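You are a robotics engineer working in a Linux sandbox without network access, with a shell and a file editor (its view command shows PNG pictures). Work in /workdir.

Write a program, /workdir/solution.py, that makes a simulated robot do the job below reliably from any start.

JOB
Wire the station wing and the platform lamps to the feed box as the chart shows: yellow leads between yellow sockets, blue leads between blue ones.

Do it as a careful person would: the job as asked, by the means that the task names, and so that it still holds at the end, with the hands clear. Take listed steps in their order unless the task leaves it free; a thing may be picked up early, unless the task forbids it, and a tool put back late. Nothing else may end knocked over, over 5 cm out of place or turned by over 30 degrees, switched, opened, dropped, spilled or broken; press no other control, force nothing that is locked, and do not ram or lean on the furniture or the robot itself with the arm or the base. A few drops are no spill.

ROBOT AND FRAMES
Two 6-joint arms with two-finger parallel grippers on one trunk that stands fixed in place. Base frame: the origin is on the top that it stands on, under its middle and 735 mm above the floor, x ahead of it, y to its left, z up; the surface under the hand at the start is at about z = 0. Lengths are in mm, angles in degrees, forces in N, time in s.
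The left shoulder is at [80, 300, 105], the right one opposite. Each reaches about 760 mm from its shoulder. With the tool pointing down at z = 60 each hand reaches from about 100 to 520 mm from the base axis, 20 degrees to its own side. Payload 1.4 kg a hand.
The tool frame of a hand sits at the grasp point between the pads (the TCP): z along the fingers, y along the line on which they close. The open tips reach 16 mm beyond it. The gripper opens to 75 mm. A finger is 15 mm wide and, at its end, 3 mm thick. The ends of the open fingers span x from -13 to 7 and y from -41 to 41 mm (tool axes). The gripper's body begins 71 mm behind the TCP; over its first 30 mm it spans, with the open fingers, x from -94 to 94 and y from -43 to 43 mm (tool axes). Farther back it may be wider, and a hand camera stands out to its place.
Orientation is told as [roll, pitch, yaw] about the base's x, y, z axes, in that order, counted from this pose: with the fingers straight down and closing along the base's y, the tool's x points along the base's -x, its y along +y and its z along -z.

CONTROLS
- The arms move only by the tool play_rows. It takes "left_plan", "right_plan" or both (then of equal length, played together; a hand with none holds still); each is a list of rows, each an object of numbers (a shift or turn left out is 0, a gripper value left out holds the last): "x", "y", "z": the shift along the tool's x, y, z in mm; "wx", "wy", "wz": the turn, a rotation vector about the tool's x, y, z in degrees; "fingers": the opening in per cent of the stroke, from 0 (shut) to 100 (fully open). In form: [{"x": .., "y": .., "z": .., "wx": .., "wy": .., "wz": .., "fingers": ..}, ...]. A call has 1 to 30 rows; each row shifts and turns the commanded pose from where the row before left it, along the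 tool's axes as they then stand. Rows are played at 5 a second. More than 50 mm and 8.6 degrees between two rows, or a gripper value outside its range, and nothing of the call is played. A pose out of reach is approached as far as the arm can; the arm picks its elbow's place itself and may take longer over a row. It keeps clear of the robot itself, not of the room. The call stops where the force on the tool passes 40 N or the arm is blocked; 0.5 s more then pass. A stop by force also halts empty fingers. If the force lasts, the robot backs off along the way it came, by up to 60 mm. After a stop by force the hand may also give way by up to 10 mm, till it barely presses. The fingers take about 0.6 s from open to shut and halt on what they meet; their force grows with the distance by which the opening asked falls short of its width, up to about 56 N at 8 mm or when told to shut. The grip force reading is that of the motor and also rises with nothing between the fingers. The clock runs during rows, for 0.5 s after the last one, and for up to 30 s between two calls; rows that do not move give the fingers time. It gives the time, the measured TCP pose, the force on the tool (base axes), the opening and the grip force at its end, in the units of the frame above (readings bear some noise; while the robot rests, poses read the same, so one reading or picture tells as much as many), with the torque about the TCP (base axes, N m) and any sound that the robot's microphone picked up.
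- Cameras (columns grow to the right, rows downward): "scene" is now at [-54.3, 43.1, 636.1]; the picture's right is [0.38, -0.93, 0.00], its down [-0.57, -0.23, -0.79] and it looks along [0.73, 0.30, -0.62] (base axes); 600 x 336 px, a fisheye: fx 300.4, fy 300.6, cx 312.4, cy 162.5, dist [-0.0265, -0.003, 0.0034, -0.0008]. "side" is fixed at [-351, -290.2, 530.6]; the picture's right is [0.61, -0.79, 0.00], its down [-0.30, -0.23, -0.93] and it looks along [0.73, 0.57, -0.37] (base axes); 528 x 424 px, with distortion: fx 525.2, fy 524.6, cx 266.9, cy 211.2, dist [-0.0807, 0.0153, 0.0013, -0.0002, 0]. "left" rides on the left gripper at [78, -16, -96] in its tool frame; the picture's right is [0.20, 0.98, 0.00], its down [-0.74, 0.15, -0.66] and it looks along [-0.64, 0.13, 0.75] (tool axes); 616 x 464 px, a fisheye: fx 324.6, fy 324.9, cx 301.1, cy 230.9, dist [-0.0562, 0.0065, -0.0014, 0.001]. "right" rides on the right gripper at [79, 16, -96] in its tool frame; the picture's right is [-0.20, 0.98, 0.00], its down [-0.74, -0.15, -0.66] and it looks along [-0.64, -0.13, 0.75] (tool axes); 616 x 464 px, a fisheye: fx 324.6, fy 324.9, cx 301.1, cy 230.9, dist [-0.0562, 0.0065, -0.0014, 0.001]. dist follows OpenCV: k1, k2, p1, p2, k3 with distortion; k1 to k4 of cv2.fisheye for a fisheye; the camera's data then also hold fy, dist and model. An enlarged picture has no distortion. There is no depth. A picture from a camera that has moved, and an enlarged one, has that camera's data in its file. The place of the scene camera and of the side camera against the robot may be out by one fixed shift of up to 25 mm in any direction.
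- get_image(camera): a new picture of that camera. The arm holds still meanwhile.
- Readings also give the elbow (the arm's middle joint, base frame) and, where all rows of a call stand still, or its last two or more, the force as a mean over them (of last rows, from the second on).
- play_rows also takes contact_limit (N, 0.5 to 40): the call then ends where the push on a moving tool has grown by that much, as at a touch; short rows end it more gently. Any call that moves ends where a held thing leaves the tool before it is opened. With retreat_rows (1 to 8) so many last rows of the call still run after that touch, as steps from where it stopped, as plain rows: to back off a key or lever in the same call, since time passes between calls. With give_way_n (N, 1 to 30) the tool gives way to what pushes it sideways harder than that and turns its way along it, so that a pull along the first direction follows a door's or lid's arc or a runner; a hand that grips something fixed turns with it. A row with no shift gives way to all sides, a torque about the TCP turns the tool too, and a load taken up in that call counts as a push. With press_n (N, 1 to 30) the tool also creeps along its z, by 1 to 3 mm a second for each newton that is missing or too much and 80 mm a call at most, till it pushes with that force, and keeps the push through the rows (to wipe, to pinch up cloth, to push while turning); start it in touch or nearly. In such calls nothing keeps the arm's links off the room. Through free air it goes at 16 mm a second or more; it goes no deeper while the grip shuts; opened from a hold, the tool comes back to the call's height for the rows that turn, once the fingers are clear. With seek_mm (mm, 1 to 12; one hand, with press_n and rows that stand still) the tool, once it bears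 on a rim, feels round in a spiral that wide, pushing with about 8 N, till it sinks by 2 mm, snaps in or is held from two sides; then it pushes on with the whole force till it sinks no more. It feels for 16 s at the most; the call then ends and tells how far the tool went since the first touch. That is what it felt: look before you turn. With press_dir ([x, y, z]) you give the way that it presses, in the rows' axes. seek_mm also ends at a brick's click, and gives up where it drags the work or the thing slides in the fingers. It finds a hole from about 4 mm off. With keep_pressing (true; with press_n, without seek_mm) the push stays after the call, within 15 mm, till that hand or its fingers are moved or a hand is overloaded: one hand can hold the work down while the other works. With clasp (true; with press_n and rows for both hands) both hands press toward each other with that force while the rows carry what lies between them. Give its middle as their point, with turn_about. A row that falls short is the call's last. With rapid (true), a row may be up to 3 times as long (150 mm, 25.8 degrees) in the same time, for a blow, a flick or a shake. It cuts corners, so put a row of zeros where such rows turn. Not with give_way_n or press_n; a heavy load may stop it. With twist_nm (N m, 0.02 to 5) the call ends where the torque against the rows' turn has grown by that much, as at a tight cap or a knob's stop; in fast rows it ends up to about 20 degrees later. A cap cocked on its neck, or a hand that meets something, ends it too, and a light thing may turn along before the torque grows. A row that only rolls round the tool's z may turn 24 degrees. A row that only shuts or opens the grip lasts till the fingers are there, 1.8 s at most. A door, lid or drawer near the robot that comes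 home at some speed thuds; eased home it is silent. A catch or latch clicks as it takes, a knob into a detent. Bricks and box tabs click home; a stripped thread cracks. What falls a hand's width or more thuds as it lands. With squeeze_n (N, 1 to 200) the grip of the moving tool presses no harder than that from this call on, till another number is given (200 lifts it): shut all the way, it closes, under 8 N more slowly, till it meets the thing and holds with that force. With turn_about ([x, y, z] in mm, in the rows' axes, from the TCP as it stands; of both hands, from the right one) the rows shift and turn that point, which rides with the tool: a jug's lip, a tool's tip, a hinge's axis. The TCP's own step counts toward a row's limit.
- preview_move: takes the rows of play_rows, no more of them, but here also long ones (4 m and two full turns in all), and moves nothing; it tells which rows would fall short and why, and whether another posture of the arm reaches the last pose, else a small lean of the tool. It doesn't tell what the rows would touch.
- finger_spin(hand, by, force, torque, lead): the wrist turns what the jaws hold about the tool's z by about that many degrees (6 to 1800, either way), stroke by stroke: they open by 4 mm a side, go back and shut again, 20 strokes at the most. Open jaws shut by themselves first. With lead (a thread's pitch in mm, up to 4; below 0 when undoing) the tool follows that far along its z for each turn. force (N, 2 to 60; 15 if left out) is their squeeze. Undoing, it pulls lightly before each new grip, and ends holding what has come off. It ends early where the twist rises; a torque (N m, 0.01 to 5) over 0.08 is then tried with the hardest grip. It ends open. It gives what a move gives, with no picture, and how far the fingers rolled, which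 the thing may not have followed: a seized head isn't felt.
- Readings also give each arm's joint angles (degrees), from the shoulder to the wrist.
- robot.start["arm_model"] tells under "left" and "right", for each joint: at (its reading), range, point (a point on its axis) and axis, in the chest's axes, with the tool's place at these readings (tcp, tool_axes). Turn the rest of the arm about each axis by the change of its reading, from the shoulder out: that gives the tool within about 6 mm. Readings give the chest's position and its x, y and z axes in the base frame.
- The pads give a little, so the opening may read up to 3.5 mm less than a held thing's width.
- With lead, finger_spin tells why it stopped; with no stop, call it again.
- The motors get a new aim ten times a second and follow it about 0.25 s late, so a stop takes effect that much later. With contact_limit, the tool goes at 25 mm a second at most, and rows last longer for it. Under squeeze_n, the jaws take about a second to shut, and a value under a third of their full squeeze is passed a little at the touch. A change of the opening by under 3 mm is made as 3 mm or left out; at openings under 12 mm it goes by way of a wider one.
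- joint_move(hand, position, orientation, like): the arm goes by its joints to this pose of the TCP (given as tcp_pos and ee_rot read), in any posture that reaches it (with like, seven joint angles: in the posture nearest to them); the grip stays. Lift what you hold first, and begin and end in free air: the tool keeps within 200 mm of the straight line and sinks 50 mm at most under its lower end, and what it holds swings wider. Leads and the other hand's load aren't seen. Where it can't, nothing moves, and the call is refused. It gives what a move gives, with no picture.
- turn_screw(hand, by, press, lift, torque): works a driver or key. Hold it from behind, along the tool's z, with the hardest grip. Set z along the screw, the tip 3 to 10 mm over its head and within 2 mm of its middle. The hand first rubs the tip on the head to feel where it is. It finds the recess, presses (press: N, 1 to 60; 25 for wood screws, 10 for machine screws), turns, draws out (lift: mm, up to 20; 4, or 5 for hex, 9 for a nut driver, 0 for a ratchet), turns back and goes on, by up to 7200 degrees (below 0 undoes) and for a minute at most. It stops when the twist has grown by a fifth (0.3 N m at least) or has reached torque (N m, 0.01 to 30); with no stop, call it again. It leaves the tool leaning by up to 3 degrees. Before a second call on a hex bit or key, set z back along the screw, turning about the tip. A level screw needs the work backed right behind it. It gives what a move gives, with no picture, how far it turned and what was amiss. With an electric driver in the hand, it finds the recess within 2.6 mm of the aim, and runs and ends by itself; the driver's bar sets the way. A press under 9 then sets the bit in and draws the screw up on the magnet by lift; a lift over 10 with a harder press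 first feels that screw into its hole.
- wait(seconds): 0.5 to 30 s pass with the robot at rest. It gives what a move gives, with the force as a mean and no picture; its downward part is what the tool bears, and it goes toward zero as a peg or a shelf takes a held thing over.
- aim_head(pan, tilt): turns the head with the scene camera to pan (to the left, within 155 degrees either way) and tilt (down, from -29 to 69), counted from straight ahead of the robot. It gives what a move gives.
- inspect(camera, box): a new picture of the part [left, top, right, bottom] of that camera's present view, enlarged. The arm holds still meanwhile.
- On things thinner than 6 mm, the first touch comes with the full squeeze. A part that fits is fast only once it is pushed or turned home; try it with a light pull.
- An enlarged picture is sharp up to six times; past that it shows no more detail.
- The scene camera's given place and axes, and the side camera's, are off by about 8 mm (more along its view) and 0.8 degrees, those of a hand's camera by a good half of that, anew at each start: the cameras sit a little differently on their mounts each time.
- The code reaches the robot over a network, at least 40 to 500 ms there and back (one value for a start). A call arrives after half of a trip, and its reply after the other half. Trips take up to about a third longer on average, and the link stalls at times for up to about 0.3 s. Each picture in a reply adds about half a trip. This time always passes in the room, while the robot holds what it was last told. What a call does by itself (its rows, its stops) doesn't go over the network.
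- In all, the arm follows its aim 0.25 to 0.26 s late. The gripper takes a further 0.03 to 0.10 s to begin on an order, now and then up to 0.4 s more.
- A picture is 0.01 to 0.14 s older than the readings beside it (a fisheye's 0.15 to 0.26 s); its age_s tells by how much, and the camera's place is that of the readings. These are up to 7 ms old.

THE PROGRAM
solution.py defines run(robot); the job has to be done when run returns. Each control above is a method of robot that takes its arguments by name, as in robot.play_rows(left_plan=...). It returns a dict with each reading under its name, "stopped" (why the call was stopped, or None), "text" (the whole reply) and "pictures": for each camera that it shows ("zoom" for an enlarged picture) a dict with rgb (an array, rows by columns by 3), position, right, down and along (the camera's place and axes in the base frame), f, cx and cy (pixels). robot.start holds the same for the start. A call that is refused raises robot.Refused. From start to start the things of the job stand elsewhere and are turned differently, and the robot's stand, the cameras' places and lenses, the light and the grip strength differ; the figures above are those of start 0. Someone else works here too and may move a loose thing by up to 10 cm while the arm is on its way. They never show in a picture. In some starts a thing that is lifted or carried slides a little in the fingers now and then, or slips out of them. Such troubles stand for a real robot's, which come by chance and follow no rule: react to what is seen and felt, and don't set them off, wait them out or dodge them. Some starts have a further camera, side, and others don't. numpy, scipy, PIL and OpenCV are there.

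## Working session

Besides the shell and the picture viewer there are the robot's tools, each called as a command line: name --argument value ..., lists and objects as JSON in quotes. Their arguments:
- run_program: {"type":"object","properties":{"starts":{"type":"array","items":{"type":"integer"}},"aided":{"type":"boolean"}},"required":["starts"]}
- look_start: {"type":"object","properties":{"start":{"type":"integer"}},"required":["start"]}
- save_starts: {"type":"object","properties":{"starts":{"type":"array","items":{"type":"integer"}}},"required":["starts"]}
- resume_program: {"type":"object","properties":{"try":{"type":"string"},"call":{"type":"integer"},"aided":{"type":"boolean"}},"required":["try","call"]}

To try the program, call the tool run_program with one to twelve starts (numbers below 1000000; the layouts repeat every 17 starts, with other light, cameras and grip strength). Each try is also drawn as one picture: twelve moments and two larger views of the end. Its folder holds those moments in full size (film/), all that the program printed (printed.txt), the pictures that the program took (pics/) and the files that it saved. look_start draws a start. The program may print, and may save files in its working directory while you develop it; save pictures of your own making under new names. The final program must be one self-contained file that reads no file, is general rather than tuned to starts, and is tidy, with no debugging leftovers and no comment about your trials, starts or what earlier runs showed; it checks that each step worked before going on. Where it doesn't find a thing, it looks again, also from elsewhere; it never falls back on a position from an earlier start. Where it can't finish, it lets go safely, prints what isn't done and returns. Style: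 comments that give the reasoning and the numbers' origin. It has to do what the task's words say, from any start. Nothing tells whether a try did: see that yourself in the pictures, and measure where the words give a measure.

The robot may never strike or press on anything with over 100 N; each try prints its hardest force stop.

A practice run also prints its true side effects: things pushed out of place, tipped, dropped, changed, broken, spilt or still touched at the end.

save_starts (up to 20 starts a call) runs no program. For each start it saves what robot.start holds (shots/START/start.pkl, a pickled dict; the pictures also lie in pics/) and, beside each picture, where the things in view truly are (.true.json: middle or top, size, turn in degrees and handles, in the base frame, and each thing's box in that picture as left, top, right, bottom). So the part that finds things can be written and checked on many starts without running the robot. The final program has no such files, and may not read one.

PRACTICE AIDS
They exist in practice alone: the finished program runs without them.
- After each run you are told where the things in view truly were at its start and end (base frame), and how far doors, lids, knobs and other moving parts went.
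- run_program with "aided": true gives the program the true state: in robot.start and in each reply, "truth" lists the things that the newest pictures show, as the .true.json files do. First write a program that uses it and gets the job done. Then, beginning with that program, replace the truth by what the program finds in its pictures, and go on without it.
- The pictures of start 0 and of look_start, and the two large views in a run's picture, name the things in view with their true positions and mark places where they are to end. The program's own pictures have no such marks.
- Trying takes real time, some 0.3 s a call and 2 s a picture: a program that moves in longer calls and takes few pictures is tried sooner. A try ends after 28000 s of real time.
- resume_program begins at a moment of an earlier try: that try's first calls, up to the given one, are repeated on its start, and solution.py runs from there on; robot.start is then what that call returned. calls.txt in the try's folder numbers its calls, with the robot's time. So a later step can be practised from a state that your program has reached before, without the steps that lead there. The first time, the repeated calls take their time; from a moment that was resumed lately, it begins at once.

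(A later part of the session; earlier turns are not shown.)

```bash
cd /workdir && wc -l src/*.py && cat src/p8_job.py
```

```text
    95 src/devlib.py
   136 src/p1_geometry.py
   207 src/p2_board.py
   230 src/p3_arm.py
   132 src/p4_plug.py
   192 src/p5_hand.py
    79 src/p6_survey.py
   477 src/p7_work.py
   244 src/p8_job.py
    82 src/track.py
    57 src/x1.py
    21 src/x10.py
    16 src/x2.py
    12 src/x3.py
    26 src/x4.py
    44 src/x5.py
    30 src/x6.py
     7 src/x7.py
    32 src/x8.py
    14 src/x9.py
    11 src/x_common.py
    22 src/x_help.py
     1 src/x_limit.py
  2167 total


# ---------------------------------------------------------------- the job

CHART = (("STATION WING", "WING"), ("PLATFORM", "LAMPS"))
# Ever wider searches for plugs: how far the parked arm swings, in case that it hides one,
# the least mark that counts, in case that cords lie across one, and the levels that one may have fallen on.
SEARCHES = ((0, 1.35, LEVELS[:1]), (-40, 1.35, LEVELS), (25, 1.15, LEVELS[:1]), (0, 0.95, LEVELS))


def gap(a, b):
    """How unlike two poses of a plug are, in mm; a degree counts as half of one."""
    return (np.linalg.norm(apply(a, MIDDLE) - apply(b, MIDDLE))
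            + abs(wrapped(heading_of(a[:3, 0]) - heading_of(b[:3, 0]))) / 2)


class End:
    """One end of a lead, and the socket that it is meant for."""

    def __init__(self, plug, pair, colour):
        self.plug, self.seen = plug, True  # where its plug was last seen lying, and whether that was just now
        self.pair, self.socket = pair, socket_place(pair, colour)
        self.depth, self.stands = 0, False  # how deep the hand left it in the socket, and whether it is still there
        self.tries, self.pushes = 0, 0  # how often it was gone for, and pushed once more
        self.failed = []  # the grips that came to nothing

    @property
    def done(self):
        return self.stands and self.depth > HOME

    @property
    def at_feed_box(self):
        return abs(self.socket[1]) < STRIP


class Lead:
    def __init__(self, colour, plugs, pairs):
        """Seen along the plugs, the left one goes to the left socket; the other way round,
        the cord would twist into a loop over the sockets."""
        plugs = plugs if apply(inverse(plugs[0]), plugs[1][:3, 3])[1] < 0 else plugs[::-1]
        self.colour, self.handled = colour, False
        self.ends = [End(plug, pair, colour) for plug, pair in zip(plugs, sorted(pairs, key=PAIRS.get, reverse=True))]

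    @property
    def loose(self):
        return [end for end in self.ends if not end.stands]

    @property
    def anchor(self):
        """Where its cord is fast, if anywhere."""
        return next((end.socket for end in self.ends if end.stands), None)

    def unlikeness(self, plugs):
        """How unlikely it is that its loose plugs now lie there (None: are not seen). A lead that the hand has
        left alone lies as before, or was shifted as a whole; the square root lets one plug go far."""
        before = [end.plug for end in self.loose]
        cost = sum(15 if new is None else np.sqrt(gap(new, old)) * (0.5 if self.handled else 1)
                   for new, old in zip(plugs, before))
        if len(plugs) == 2 and plugs[0] is not None and plugs[1] is not None:
            cost = min(cost, 7 + 2 * np.sqrt(gap(plugs[0] @ inverse(before[0]) @ before[1], plugs[1])))
        return cost


def pair_up(colour, plugs):
    """The two leads of a colour. A lead is laid out doubled, with its plugs side by side.
    The one whose cord lies farther left goes to the station, which is on the left."""
    def apart(a, b):
        return min(gap(a @ pose(place=(0, side, 0)), b) for side in (-40, 40))

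    order = min(permutations(plugs, 4), key=lambda p: apart(*p[:2]) + apart(*p[2:]))
    couples = sorted((order[:2], order[2:]), key=lambda couple: -apply(couple[0], (-150, 0, 0))[1])
    return [Lead(colour, couple, pairs) for couple, pairs in zip(couples, CHART)]


class Job:
    def __init__(self, robot):
        self.robot, self.arm, self.survey = robot, Arm(robot), Survey(robot)
        self.hand = self.picker = None
        self.leads = []
        self.missed = []  # the poses at which the hand found no plug to hold

    def park_right_hand(self):
        """The right hand has no part in the job; it goes up and back, clear of the cords."""
        start = self.robot.start
        roll, pitch, yaw = start["right_ee_rot"]
        tool = pose(turn(yaw * EZ) @ turn(pitch * EY) @ turn(roll * EX) @ DOWN, start["right_tcp_pos"])
        step = inverse(tool) @ pose(turn(-30 * EY) @ DOWN, (310, -300, 300))
        count = int(max(np.linalg.norm(step[:3, 3]) / 30, np.linalg.norm(turn_of(step)) / 6)) + 1
        self.robot.play_rows(right_plan=rows_for(step, count))

    def prepare(self):
        self.park_right_hand()
        q = self.arm.q
        self.arm.sweep([np.r_[q[0], PARKED[1:]], PARKED])
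        if not self.survey.find_board():
            raise Trouble("the board was not found")
        say('board', self.survey.board[:3, 3], heading_of(self.survey.board[:3, 0]))
        self.hand = Hand(self.robot, self.arm, self.survey.board)
        self.picker = Picker(self.hand)
        if not self.hand.calibrate():
            raise Trouble("the hand's camera did not find the board")

    def ends(self):
        return [(lead, end) for lead in self.leads for end in lead.ends]

    def lying(self):
        return [(lead, end) for lead, end in self.ends() if end.seen and not end.stands]

    def loose_plugs(self, colour, count, least, levels):
        """The poses of up to `count` lying plugs. A place loses credit each time that nothing was got there."""
        marked = [(mark - 0.15 * sum(gap(plug, other) < 12 for other in self.missed), plug) for level in levels
                  for plug, mark in self.survey.plugs(colour, count + (1 if least > 1.3 else 4), level, self.hand.taken)]
        plugs = []
        for mark, plug in sorted(marked, key=lambda pair: -pair[0]):
            if mark > least and all(np.linalg.norm(apply(plug, MIDDLE) - apply(other, MIDDLE)) > 11 for other in plugs):
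                plugs.append(plug)
        return plugs[:count]

    def look(self, swing, least, levels):
        """Sees which plugs stand in their sockets, finds the loose ones anew and tells each to its lead."""
        self.hand.travel(PARKED + (swing, 0, 0, 0, 0, 0))
        self.survey.look()
        for lead, end in self.ends():
            end.stands = end.depth > 0 and self.survey.stands(end.socket, lead.colour)
        self.hand.taken = [end.socket for _, end in self.ends() if end.stands]
        for colour in OUTSIDE:
            leads = [lead for lead in self.leads if lead.colour == colour]
            loose = [end for lead in leads for end in lead.loose]
            if not leads:
                plugs = self.loose_plugs(colour, 4, least, levels)
                self.leads += pair_up(colour, plugs) if len(plugs) == 4 else []
            elif loose:
                plugs, first = self.loose_plugs(colour, len(loose), least, levels), len(leads[0].loose)
                order = min(permutations(plugs + [None] * (len(loose) - len(plugs))),
                            key=lambda p: leads[0].unlikeness(p[:first]) + leads[1].unlikeness(p[first:]))
                for end, plug in zip(loose, order):
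                    end.seen = plug is not None
                    end.plug = plug if end.seen else end.plug
                    say_if(not end.seen, 'NOTE unseen', colour, end.pair)
                for lead in leads:
                    lead.handled &= not all(end.seen for end in lead.loose)

    def obstacles(self, end):
        return self.hand.obstacles(end.plug, [other.plug for _, other in self.lying() if other is not end])

    def turn_of_hand(self, end):
        """The heading that the hand should have at this end's socket. A plug's cord arches to the hand's side,
        along the feed box, and would come down on the other pair's sockets. So the pair that is filled first
        gets a hand turned by 40 degrees, which lays its cords to the front: the one that the arm can reach so."""
        wish = 40 * np.sign(heading_of(-self.hand.foot()))
        return wish if end.at_feed_box and wish * end.socket[1] < 0 else 0

    def rank(self, lead, end):
        """The order of the ends. Those for the station and the platform come first, nearest the board first,
        while no cords hang there. At the feed box each pair is filled from the middle outwards."""
        if not end.at_feed_box:
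            return -0.6 * max(other.plug[0, 3] for other in lead.loose)
        return 300 + 120 * (self.turn_of_hand(end) == 0) + 1.5 * abs(end.socket[1])

    def choose(self):
        """The next step, if there is one."""
        for lead, end in self.ends():
            if end.stands and not end.done and end.pushes < 2:
                return partial(self.seat, lead, end)
        best = (np.inf, None)
        for lead, end in sorted(self.lying(), key=lambda pair: self.rank(*pair)):
            cost = self.rank(lead, end) + 12 * end.tries ** 2
            if end.tries < 12 and cost < best[0]:
                effort, grip, leeway = self.picker.best_grip(end.plug, lead.colour, self.obstacles(end), self.survey.top, end.failed)
                say('    option', lead.colour, end.pair, apply(end.plug, MIDDLE).round(0), round(heading_of(end.plug[:3, 0])), round(cost), np.round(effort), grip, round(leeway, 1))
                cost += min(effort, 200) / 5
                if grip is not None and cost < best[0]:
                    best = (cost, partial(self.plug_in, lead, end, grip, leeway))
        return best[1]

    def make_room(self, end, leeway):
        """Nudges this end's plug or a neighbour, if that gives the fingers more room; tells whether it did."""
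        def leeway_after(moved, way):
            plugs = {other: shifted(other.plug, -way * (other is moved) * EX) for _, other in self.lying()}
            plug = plugs.pop(end)
            obstacles = self.hand.obstacles(plug, plugs.values())
            return max(self.picker.leeway(plug, hold(tilt), obstacles) for tilt in TILTS)

        options = [(min(leeway_after(other, way), 9) - way / 20, lead, other, way) for lead, other in self.lying()
                   if np.linalg.norm((other.plug - end.plug)[:3, 3]) < 50 and level_of(other.plug) == 0
                   for way in (6, 9, 12, 15, 20)]
        after, lead, other, way = max(options, key=lambda option: option[0], default=(-99, None, None, 0))
        if after > leeway + 1:
            lead.handled = True
            self.picker.nudge(other.plug, lead.colour, way, self.obstacles(other))
        return after > leeway + 1

    def plug_in(self, lead, end, grip, leeway):
        say('PLUG', lead.colour, end.pair, apply(end.plug, MIDDLE).round(0), round(heading_of(end.plug[:3, 0])), grip, round(leeway, 1), self.arm.reply['t'])
        end.tries += 1
        lead.handled = True
        if leeway < 2.5 and self.make_room(end, leeway):
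            return
        try:
            self.picker.grasp(end.plug, lead.colour, grip)
        except Trouble:
            end.failed.append(grip)
            self.missed.append(end.plug)
            raise
        if self.picker.make_ready(end.plug, lead.colour, grip, self.obstacles(end), self.survey.top, lead.anchor):
            end.depth, end.pushes = Plugger(self.picker, end.socket, lead.colour).insert(self.turn_of_hand(end)), 0
            self.hand.taken.append(end.socket)

    def seat(self, lead, end):
        end.pushes += 1
        end.depth = Plugger(self.picker, end.socket, lead.colour).seat(end.depth)

    def undone(self):
        done = [(end.pair, lead.colour) for lead, end in self.ends() if end.done]
        return [f"{colour} at {pair}" for pairs in CHART for pair in pairs for colour in OUTSIDE if (pair, colour) not in done]

    def work(self):
        """Looks, takes a step and looks again, till all plugs are seen to stand or no search finds anything to do."""
        search = 0
        while search < len(SEARCHES):
            say_if(search, 'NOTE search', search)
            self.look(*SEARCHES[search])
            if not self.undone():
                break
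            if self.arm.reply['t'] > LIMIT: break  # DEV
            step = self.choose()
            search = 0 if step else search + 1
            try:
                if step:
                    step()
            except (Trouble, self.robot.Refused) as trouble:
                say('TROUBLE', trouble)
                self.picker.put_back()


def run(robot):
    job = Job(robot)
    try:
        job.prepare()
        job.work()
    except (Trouble, robot.Refused) as trouble:
        print("Stopped:", trouble)
    say('FINAL', [(end.pair[:1] + lead.colour[0], round(float(end.depth), 1)) for lead, end in job.ends()])
    print("Not plugged in: " + ", ".join(job.undone()) if job.undone() else "All eight plugs are home.")
```

```bash
cd /workdir && cat src/p7_work.py
```

```text
# ---------------------------------------------------------------- picking up and putting down
# A plug lies flat but goes in upright, so the hand must turn by 90 degrees with it. It holds the
# plug leaning back as far as its body allows, and then stands 56 degrees from upright at the socket.

TILT = 34.0
TILTS = (TILT, 25, 15, 5, -5, -15, -25)
OPEN = 22.0   # 4.5 mm of play beside a plug, and clear of its neighbour 34 mm away
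HOVER = 16.0  # the fingertips then pass 5 mm over a lying plug


def hold(tilt=TILT, reverse=False, shy=0.0):
    """A lying plug's pose in the tool's frame when the open fingertips touch the table on both sides of it.
    Its pin points to the camera's side unless `reverse`. At full tilt the fingers end 5 mm short of
    its shoulder: the pads then hold 16 mm of the body, which keeps it from pivoting under the push.
    To get past a neighbour, the hand can shy away from one side by some mm, and lean twice as many degrees."""
    axes = turn(-tilt * EY) @ turn((180 - 2 * shy) * EX)
    lowest = max(-axes[:, 2] @ corner for corner in product((7, -8), (-OPEN / 2, OPEN / 2), [16]))
    middle = axes @ (0.2 * tilt - 0.5, shy, AXIS_HEIGHT - lowest)
    axes = axes @ turn(180 * reverse * EZ)
    return pose(axes, middle - axes @ MIDDLE)


def around(plug):
    return apply(plug, [(PIN + 3, 0, 0), (-40, 0, 0), (-13, 15, 0), (-13, -15, 0)])


class Picker:
    """Gets a lying plug into the fingers at full tilt."""

    def __init__(self, hand):
        self.hand, self.arm, self.calibration = hand, hand.arm, hand.calibration
        self.held = None    # the pose of the plug in the fingers, in the tool's frame
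        self.seen = None    # the same in the camera's frame, once it has been measured
        self.origin = None  # the tool's pose where the fingers shut

    def leeway(self, plug, grip, obstacles, room=3.0):
        """How far the hand keeps off the obstacles with this grip; below 0 also where it cannot reach."""
        tool = flat(plug) @ inverse(grip)
        # Bent beyond 152 degrees, the elbow folds the hand against the arm's own foot.
        unfolded = 152 - self.calibration.joints(tool)[2]
        if min(self.hand.room(tool), unfolded) < room or self.hand.room(shifted(tool, HOVER * EZ)) < 0:
            return -99
        return clearance(tool, OPEN, obstacles)

    def best_grip(self, plug, colour, obstacles, top, failed=()):
        """The cost, the arguments for `hold` and the leeway of the easiest grip on this plug."""
        options = []
        for tilt, reverse in product(TILTS, (False, True)):
            detour = 60 if reverse else 0 if tilt == TILT else 15
            detour += sum(30 for old in failed if abs(old[0] - tilt) < 15 and old[1] == reverse)
            for shy in (0, 2, -2):
                leeway = self.leeway(plug, hold(tilt, reverse, shy), obstacles)
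                if leeway == -99 and not shy:
                    break
                tool = flat(plug) @ inverse(hold(tilt, reverse, shy))
                risk = top.clutter(tool, plug, colour) + self.hand.stretch(self.calibration.joints(tool))
                options.append((detour + abs(tilt - 15) / 5 + 4 * abs(shy) + 6 * max(4 - leeway, 0) ** 1.5 + risk,
                                (tilt, reverse, shy), leeway))
        return min(options, default=(np.inf, None, -99))

    def free_place(self, plug, colour, grip, obstacles, top, anchor):
        """The nearest pose to which the plug can be carried with this grip, and where it can be held at
        full tilt. `anchor` is where its cord is fast, if anywhere."""
        tilt, reverse, _ = grip
        heading, foot, options = heading_of(plug[:3, 0]), self.hand.foot(), []
        for x, y, by in product(range(-290, -60, 20), range(-300, 301, 20), range(-180, 180, 10)):
            place = np.array([x, y, AXIS_HEIGHT])
            if anchor is None or np.linalg.norm(place - anchor) < 370:
                # The cord bends least if the plug swings about a point a finger's length behind it.
                swing = apply(plug, MIDDLE - 60 * EX) + 60 * towards(heading + by)
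                # The arm works best from 220 to 420 mm out.
                awkward = max(abs(np.linalg.norm((place - foot)[:2]) - 320) - 100, 0)
                options.append((np.linalg.norm(place - swing) + abs(by) + 1.5 * awkward, place, by))
        best = (np.inf, None)
        for cost, place, by in sorted(options, key=lambda option: option[0]):
            if cost > best[0]:
                break
            target = lying(place, heading + by)
            # After a reversed grip the hand has to let go, and the cord then undoes up to half of the turn.
            then = [(0, hold(15)), (-np.clip(by / 2, -40, 40), hold(15))] if reverse else [(0, hold())]
            needs = [(0, hold(tilt, reverse)), *then]
            if all(self.leeway(lying(place, heading + by + more), need, obstacles, 6) > 7 for more, need in needs):
                tool = target @ inverse(hold())
                cost += top.clutter(tool, plug, colour, 10) + 8 * self.hand.stretch(self.calibration.joints(tool))
                best = min(best, (cost, target), key=lambda b: b[0])
        if best[1] is None:
            raise Trouble("there is no free place to turn the plug at")
        return best[1]

    def go_over(self, tool, height, margin=40):
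        """Travels to that height over this pose of the tool."""
        q = self.calibration.joints(tool)
        if self.hand.room(tool) < -5 or not self.hand.travel(self.hand.corrected(q, tool, shifted(tool, height * EZ)), margin):
            raise Trouble("the hand cannot get there")

    def see_lying(self, guesses, colour):
        """The pose of the plug that lies near one of these poses, as the hand's camera sees it."""
        camera = self.hand.camera()
        close = self.hand.enlarged(camera, np.concatenate([around(guess) for guess in guesses]))
        plug, merit, height = None, 0, apply(guesses[0], MIDDLE)[2]
        starts = [(0, 0, 0), *((*by, 0) for by in ((6, 0), (-6, 0), (0, 4), (0, -4))),
                  (0, 0, 14), (0, 0, -14), (12, 0, 0), (-12, 0, 0)]
        for roll, (along, aside, by), guess in product((0, 30), starts, guesses):
            start = lying(apply(guess, MIDDLE + (along, aside, 0)), heading_of(guess[:3, 0]) + by) @ pose(turn(roll * EX))
            fit, share = fit_plug(close, camera, start, colour, (8, 5, 10, 5, 5, 4), self.hand.past_fingers)
            # A fit that floats over the table or sinks into it has most likely caught the wrong edges.
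            share -= 0.02 * max(abs(apply(fit, MIDDLE)[2] - height) - 3, 0)
            if share > merit:
                plug, merit = fit, share
            if merit > 0.72:
                break
        say('  lying', merit and apply(plug, MIDDLE).round(1), merit and round(heading_of(plug[:3, 0])), merit and np.degrees(plug[2, :2]).round(0), round(merit, 2), (roll, along, aside, by))
        dump('lying', close, camera=camera, guesses=guesses, colour=colour, tool=self.hand.tool(), width=self.arm.width, fit=plug, share=merit)
        if merit < 0.3:
            raise Trouble("the plug is not clearly seen")
        return plug

    def find(self, plug, colour):
        """Looks for the plug from above; the head's camera may have had it some mm wrong, or it was moved."""
        wide, camera, _ = self.hand.look()
        middle, heading = apply(plug, MIDDLE), heading_of(plug[:3, 0])
        top = TopView([wide], self.hand.camera(), middle - 80, middle + 80, level_of(plug))
        found = [apply(p, MIDDLE) for p, *_ in top.plugs(colour, 0.65) if abs(p[:3, 0] @ plug[:3, 0]) > 0.9]
        nearest = min(found, key=lambda place: np.linalg.norm(place - middle), default=middle)
        dump('find', wide, camera=camera, plug=plug, colour=colour)
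        # Its twin lies 40 mm away.
        if np.linalg.norm(nearest - middle) > 18 + self.hand.stretch(self.arm.q):
            nearest = middle
        return self.see_lying([lying(nearest, heading), lying(middle, heading)], colour)

    def land(self, plug, colour, grip, width):
        """Sets the fingertips down on the table so that the plug lies at `grip` in the tool's frame.
        They hover, looking and correcting, till the slanting way down will pass on either side of
        the plug's widest line and end at the right point of its length."""
        arm, hand = self.arm, self.hand
        arm.grip(60)
        self.go_over(flat(plug) @ inverse(grip), 52)
        plug = self.find(plug, colour)
        arm.grip(width)
        goal = arm.q
        for attempt in range(6):
            axes = flat(plug)[:3, :3]
            up = axes @ (hand.rising(plug) @ axes * (HOVER, HOVER - AXIS_HEIGHT, HOVER))
            goal = hand.corrected(goal, hand.tool(), shifted(flat(plug) @ inverse(grip), up), 1 if attempt < 2 else 0.7)
            if not hand.arrive(goal):
                raise Trouble("the hand met something over the plug")
            plug = self.see_lying([plug], colour)
            miss = apply(hand.tool() @ grip, MIDDLE) - apply(plug, MIDDLE) - up
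            along, aside, _ = (miss - miss[2] * hand.rising(plug)) @ axes
            say('  hover', round(along, 1), round(aside, 1), round(miss[2], 1))
            if max(abs(along) - 0.5, abs(aside), abs(miss[2]) - 3.5) < 1.3 + 0.3 * attempt:
                # Pressed onto the table, leaning fingers would skid forward; so they come down by steps.
                for short in (3, 0, 0):
                    height = apply(hand.tool() @ grip, MIDDLE)[2] - apply(plug, MIDDLE)[2]
                    if height > 1.3:
                        hand.sink(height - short)
                say('  landed', (apply(hand.tool() @ grip, MIDDLE) - apply(plug, MIDDLE)) @ flat(plug)[:3, :3], arm.reply['left_contact_force'])
                return plug
        raise Trouble("the fingers do not come to rest beside the plug")

    def nudge(self, plug, colour, way, obstacles):
        """Draws a plug so far away from the board with the shut fingers."""
        arm, hand, middle, skin = self.arm, self.hand, apply(plug, MIDDLE), skin_of([plug])
        # The tips, 6 mm thick, go down just behind the plug, or midway between its flat top and the box's face.
        behind = skin[np.abs(skin[:, 1] - middle[1]) < 9, 0].max() + 5
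        tip = np.array([min(behind, (middle[0] + FRONT) / 2 + 2), middle[1], 0])
        tall = obstacles[obstacles[:, 2] > DECK + 4]
        tools = [pose(turn(-15 * EY) @ turn(heading * EZ) @ turn(-tilt * EY) @ turn(180 * EX), tip) @ pose(place=-16 * EZ)
                 for heading in (90, -90) for tilt in (0, 10, -10, 20, -20)]
        tool = max(tools, key=lambda t: min(hand.room(t), 8) + min(clearance(t, 0, tall), 3))
        say('  NUDGE', way, tip, [round(hand.room(t)) for t in tools], round(hand.room(tool)), round(clearance(tool, 0, tall), 1))
        grip = inverse(tool) @ flat(plug)
        plug = self.land(plug, colour, grip, 0)
        # The soft wrist trails by some mm, so the readings have to tell when the stroke is done.
        goal, end = raised(arm.q, -6), apply(plug, MIDDLE)[0] - way + 6.4 + 3
        for _ in range(15):
            left = apply(hand.tool(), 16 * EZ)[0] - end
            say('  stroke', round(left, 1), apply(hand.tool(), 16 * EZ), arm.reply['left_contact_force'])
            if left < 1.5:
                break
            goal = hand.corrected(goal, hand.tool(), shifted(hand.tool(), -max(0.6 * left, 3) * EX))
            arm.sweep([goal], 1, 5)
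        dump('nudged', hand.picture())
        self.lift()

    def lift(self):
        """Lifts the hand off the table: first with the shoulder alone, then up and away from the board."""
        self.hand.sink(-12)
        self.hand.shift(35 * EZ - 8 * EX)

    def shut(self, grip, colour):
        self.arm.grip(0)
        self.held, self.seen, self.origin = grip, None, self.hand.tool()
        say('  grip', self.arm.width, self.arm.reply['t'])
        self.lift()
        self.see_held(colour)

    def see_held(self, colour, close=None):
        """Measures how the plug sits in the fingers; it may have slid or turned since the last look."""
        # The pads give, so the body's 11 to 13 mm read as 9.5 to 12.
        if self.arm.width < 7.5:
            self.held = None
            raise Trouble("the plug is not in the fingers")
        mount = self.calibration.mount()
        close = close or self.hand.enlarged(mount, around(self.held))

        def clear(points):
            return (np.abs(points[:, 1]) < 4) | (points @ (0.83, 0, 0.56) > 16)

        def fit(start, near, lowering=3):
            return fit_plug(close, mount, start, colour, (10, 8, 2, 4, 2, lowering), clear, near)

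        def better(a, b):
            return b if b[1] > a[1] else a

        # Gloss on the plug can make it look smaller, and so farther off. Hence it counts as being where it was
        # last seen, unless that fits clearly worse; and a new fit is tried nearer to the camera as well.
        best = kept = (None, 0) if self.seen is None else fit(mount @ self.seen, True, 0.1)
        if kept[1] < 0.75:
            best = (self.held, 0)
            for lower, shift, roll, pivot in product((0, 4), (0, -4, 4, 9), (0, 30), (0, -7, 7, -15)):
                best = better(best, fit(self.held @ pose(turn(pivot * EY) @ turn(roll * EX), (shift, 0, -lower)), False))
                if best[1] > 0.82:
                    break
            rough, sight = best[0], unit(apply(best[0], MIDDLE) - mount[:3, 3])
            for nearer, shift in product((4, 8), (0, -1, 1)):
                best = better(best, fit(shifted(rough, -nearer * sight) @ pose(place=shift * nearer / 8 * EX), True))
            best = best if best[1] > kept[1] + 0.1 else kept
        say('  held', best[1] and turn_of(inverse(hold()) @ best[0]).round(0), best[1] and (apply(inverse(hold()) @ best[0], MIDDLE) - MIDDLE).round(1), round(best[1], 2), self.arm.width, 'kept' if best is kept else 'new')
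        dump('held', close, camera=mount, guess=self.held, colour=colour, width=self.arm.width, fit=best[0], share=best[1])
        if best[1] < 0.4:
            raise Trouble("the plug in the fingers is not clearly seen")
        self.held, self.seen = best[0], inverse(mount) @ best[0]

    def sits_well(self):
        """Whether the held plug's shoulder stands clear of the fingertips, with enough of its body between them.
        With the hand over 62 degrees from upright at the socket, its camera would touch the table."""
        along, _, up = apply(inverse(hold()) @ self.held, MIDDLE) - MIDDLE
        return -4.5 < along < 5.5 and -5 < up < 4 and 42 < np.degrees(np.arccos(self.held[2, 0])) < 62 and self.arm.width < 13.2

    def put_down(self, tool):
        """Brings the hand down at this pose, till the fingertips bear on the table."""
        self.go_over(tool, 30, 20)
        self.hand.arrive(self.calibration.joints(shifted(tool, 10 * self.hand.rising(tool))))
        self.hand.sink(13 + 3 * self.hand.give())  # 3 mm for the calibration's doubt, and 3 N

    def let_go(self):
        self.arm.grip(OPEN, squeeze_n=200)
        self.held = None
        self.lift()

    def put_back(self):
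        """Ends a step that went wrong: whatever is in the fingers goes back to where it was taken from."""
        with suppress(Trouble):
            if self.held is not None:
                self.put_down(self.origin)
        self.let_go()

    def pivot(self, target, colour, tilt):
        """Lays the plug down and leans the hand back to full tilt. The table keeps the plug level, so that
        it turns between the lightly shut pads and its cord cannot pull it away."""
        arm = self.arm
        self.put_down(target @ inverse(hold(tilt)))
        # Where the hand stopped is where the table is; it aims under that, to keep in touch with 4 N.
        level = apply(self.hand.tool() @ hold(tilt), MIDDLE)[2]
        target = shifted(target, (level - AXIS_HEIGHT - 2 - 4 * self.hand.give()) * EZ)
        say('  down', level - AXIS_HEIGHT, arm.reply['left_contact_force'])
        arm.grip(0, squeeze_n=5)
        arm.follow([self.calibration.joints(target @ inverse(hold(t)))
                    for t in np.linspace(tilt, TILT + 1, int((TILT - tilt) / 3) + 2)[1:]])
        height = apply(self.hand.tool() @ hold(), MIDDLE)[2] - level
        say('  pivoted', difference(self.hand.tool(), target @ inverse(hold()))[:5], round(height, 1), arm.width, arm.reply['left_contact_force'])
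        self.hand.sink(max(height, 0) + 3)  # the calibration is 3 mm out between postures that differ so much
        # For a moment the fingers are just loose, so that the plug drops flat onto the table.
        arm.grip(16, squeeze_n=200)
        self.shut(hold(), colour)

    def grasp(self, plug, colour, grip):
        self.land(plug, colour, hold(*grip), OPEN)
        self.shut(hold(*grip[:2]), colour)

    def make_ready(self, plug, colour, grip, obstacles, top, anchor):
        """Tells whether the plug that was grasped is now held as it must be; if not, it has been turned
        and laid down for the next try."""
        tilt, reverse, _ = grip
        if tilt == TILT and not reverse and self.sits_well():
            return True
        target = self.free_place(plug, colour, grip, obstacles, top, anchor)
        say('  TURN to' if reverse else '  REGRIP at', apply(target, MIDDLE).round(0), round(heading_of(target[:3, 0])))
        if reverse:
            self.put_down(target @ inverse(hold(tilt, True)))
            self.let_go()
            return False
        self.pivot(target, colour, tilt)
        if not self.sits_well():
            raise Trouble("the plug does not sit well in the fingers")
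        return True


# ---------------------------------------------------------------- plugging in

HOME = 13.0  # a pin that is seen this deep, of its 14 mm, is home


class Plugger:
    """Puts the held plug into a socket."""

    def __init__(self, picker, socket, colour):
        self.picker, self.hand, self.arm, self.calibration = picker, picker.hand, picker.arm, picker.calibration
        self.socket, self.colour = socket, colour
        self.camera = None  # the camera's pose at the last look
        self.tip = None     # and where the pin's tip was then, counted from the socket

    def upright(self, grip, wish=0):
        """The pose of a plug that is home in the socket, for a hand with this grip that heads as near
        to `wish` as its joints and the neighbouring plugs allow."""
        radial = heading_of(self.socket - self.hand.foot())
        neighbours = skin_of(standing(other) for other in self.hand.taken if (other != self.socket).any())

        def merit(heading):
            tool = standing(self.socket, heading) @ inverse(grip)
            return (min(self.hand.room(tool), 12) * 10 + min(clearance(tool, OPEN, neighbours), 8) * 10
                    - abs(heading - wish) * 0.6 - abs(heading - radial) * 0.5)

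        return standing(self.socket, max(range(-45, 46, 5), key=merit))

    def see(self, camera):
        """Measures the camera's pose, which is near `camera`, and the place of the pin's tip. Plug and socket
        are seen in the same picture, so that the arm's errors play no part."""
        to_tool = inverse(self.calibration.mount())
        points = np.r_[around(camera @ to_tool @ self.picker.held), [self.socket + (0, 12, -4), self.socket - (0, 12, 4)]]
        close, wide = self.hand.enlarged(camera, points), self.hand.picture()
        self.picker.see_held(self.colour, close)
        best = (camera, None, 0, 0)
        for drop in (0, 4, -4, 8):
            best = max(best, track_board([wide], shifted(camera, -drop * EZ)), key=lambda fit: fit[3])
            if best[2] > 0.7:
                break
        camera, _, share, count = track_board([close, wide], best[0], (5, 3, 3))
        say('  socket tip', (apply(camera @ self.picker.seen, PIN * EX) - self.socket).round(1), 'lean', -np.degrees((camera @ self.picker.seen)[:2, 0]).round(1), round(share, 2), count, self.arm.reply['left_contact_force'])
        say_if(False, share < 0.55 and dump('nosocket', wide, camera=camera))
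        if share < 0.4:
            raise Trouble("the socket is not clearly seen")
        self.camera, self.tip = camera, apply(camera @ self.picker.seen, PIN * EX) - self.socket

    def depth(self, likely):
        """How deep the pin is in the hole; 0 if it is beside it. One that was heard to snap is all but home."""
        depth = 0
        with suppress(Trouble):
            self.see(shifted(self.camera, -(PIN if self.arm.snapped else likely) * EZ - self.tip))
            depth = -self.tip[2] * (np.linalg.norm(self.tip[:2]) < 4)
        return max(depth, 12 * self.arm.snapped)

    def aim(self, home):
        """Brings the pin's tip to 3.5 mm over where it would enter a plug at `home`."""
        hand, goal = self.hand, self.arm.q
        hole = home[:3, 3] - self.socket
        # On the way down the shoulder will lean the plug 2 degrees forward, so it starts leaning back.
        home = home @ pose(place=PIN * EX) @ pose(turn(2 * EY)) @ pose(place=-PIN * EX)
        wide, self.camera, _ = hand.look()
        dump('aim', wide, camera=self.camera)
        self.picker.see_held(self.colour)
        for attempt in range(8):
            if not self.picker.sits_well():
                raise Trouble("the plug has slid in the fingers")
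            # The plug's roll about its own axis is of no account.
            axis = self.picker.held[:3, 0]
            up = unit(np.cross(axis, -EY))
            held = pose(np.c_[axis, np.cross(up, axis), up], self.picker.held[:3, 3])
            wanted = shifted(home, PIN * EZ + (9 if attempt == 0 else 3.5) * hand.rising(home)) @ inverse(held)
            goal = hand.corrected(goal, self.camera @ inverse(self.calibration.mount()), wanted, 1 if attempt < 2 else 0.6)
            before = hand.camera()
            if not hand.arrive(goal, steeply=False):
                raise Trouble("the hand met something over the socket")
            self.see(hand.camera() @ inverse(before) @ self.camera)
            # The hole's funnel takes the pin from 2 mm off.
            if np.linalg.norm(self.tip - hole - self.tip[2] * hand.rising(home)) < 0.7 + 0.2 * attempt and self.tip[2] < 11:
                return
        raise Trouble("the pin does not come to rest over the socket")

    def push(self, force):
        """Presses down on the plug. 25 N would bend the soft wrist by 25 degrees, so each joint is commanded ahead
        of where it is by just its share of a straight downward force, and by its friction."""
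        arm, board = self.arm, self.calibration.board()
        lead = lead_for(arm.q, apply(board, self.socket), -force * board[:3, 2])
        commands = np.linspace(arm.command, arm.q + lead + (0, LAG_UP[1], LAG_UP[2], -LAG_DOWN[3], 0, 0), 4)[1:]
        played = arm.reaches(commands) and arm.play(commands, 2)
        say('  press', force, played, (arm.command - arm.q).round(1), (np.array(arm.reply['left_contact_force']) @ board[:3, :3]).round(1))
        return played

    def ease(self):
        """Under a push the joints are wound up like springs; they must be eased before the fingers open."""
        arm = self.arm
        arm.play(np.linspace(arm.command, arm.q, int(np.abs(arm.command - arm.q).max() / 3) + 2)[1:])

    def drive_home(self, depth, forces):
        """Presses with these forces in turn, till the plug is seen to be home; tells how deep it got."""
        first = inverse(tool_at(self.arm.q))
        for force in forces:
            if depth > HOME:
                break
            # If the hand has turned by 7 degrees, the plug is turning in the fingers.
            holding = self.push(force) and np.linalg.norm(turn_of(first @ tool_at(self.arm.q))) < 7
            if self.arm.snapped or depth > 11 or not holding or force == forces[-1]:
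                depth = self.depth(max(depth, 9))
            if not holding:
                break
        return depth

    def leave(self):
        """Lets go of the standing plug and draws the fingers straight back."""
        self.ease()
        self.arm.grip(OPEN)
        self.picker.held = None
        self.hand.shift(-45 * self.hand.tool()[:3, 2], 8)

    def insert(self, wish):
        """Puts the held plug into the socket and lets go of it; tells how deep it stands."""
        arm, hand, home = self.arm, self.hand, self.upright(hold(), wish)
        say('  SOCKET', self.socket[1], round(heading_of(-home[:3, 2])))
        if not hand.travel(self.calibration.joints(shifted(home @ inverse(hold()), home[:3, 2] * 25 + 50 * EZ))):
            raise Trouble("the way to the socket is blocked")
        aside = np.zeros(3)
        for _ in range(4):
            self.aim(shifted(home, aside))
            arm.snapped = False
            # The pin slides in freely for 4 mm; if it has not under 8 N, it stands on the rim.
            hand.sink(self.tip[2] + 5)
            self.push(8)
            depth = self.depth(5)
            # Beyond 22 N the wrist trails so far that the robot may take the arm to be blocked.
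            depth = self.drive_home(depth, range(10, 23, 2) if depth > 2 else ())
            if depth > 4:
                self.leave()
                say('  INSERTED', arm.snapped, round(depth, 1), arm.reply['t'])
                return depth
            say('  MISSED', self.tip)
            aside = np.clip(aside - 0.3 * self.tip * (1, 1, 0), -1.5, 1.5)
            self.ease()
            hand.shift(20 * EZ, 5)
        raise Trouble("the pin does not find the hole")

    def seat(self, depth):
        """Pushes home a plug that stands only so deep in the socket, and tells how deep it then is.
        A steeper grip halves the lever on the wrist, so that it can push harder."""
        arm, hand, picker = self.arm, self.hand, self.picker
        for steeper in (26, 21, 16, 10, 0):
            grip = hold() @ pose(place=MIDDLE + 2 * EX) @ pose(turn(steeper * EY)) @ pose(place=-MIDDLE - 2 * EX)
            tool = shifted(self.upright(grip), (PIN - depth) * EZ) @ inverse(grip)
            if hand.room(tool) > 6:
                break
        say('  SEAT', self.socket[1], round(depth, 1), steeper, round(heading_of(tool[:3, 2])))
        arm.grip(OPEN)
        if not hand.travel(self.calibration.joints(shifted(tool, -60 * tool[:3, 2]))):
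            raise Trouble("the way to the socket is blocked")
        goal, self.camera = arm.q, hand.look()[1]
        try:
            for back in (25, 0, 0, 0, 0):
                goal = hand.corrected(goal, self.camera @ inverse(self.calibration.mount()), shifted(tool, -back * tool[:3, 2]))
                if not hand.arrive(goal):
                    raise Trouble("the hand met something at the socket")
                wide, self.camera, _ = hand.look()
                dump('seat', wide, camera=self.camera)
                say('  seat', back, difference(self.camera @ inverse(self.calibration.mount()), tool).round(1))
                if np.linalg.norm((self.camera @ inverse(self.calibration.mount()) - tool)[:3, 3]) < 2:
                    break
            if arm.grip(0) < 7.5:
                raise Trouble("the plug is not in the fingers")
            say('  grip', arm.width)
            picker.held, picker.seen, self.tip, arm.snapped = grip, None, -depth * EZ, False
            depth = max(depth, self.drive_home(depth, (6, 10, 14, 17, 20, 23, 26, 29, 32, 35)))
        finally:
            self.leave()
        say('  SEATED', arm.snapped, round(depth, 1), arm.reply['t'])
        return depth
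```

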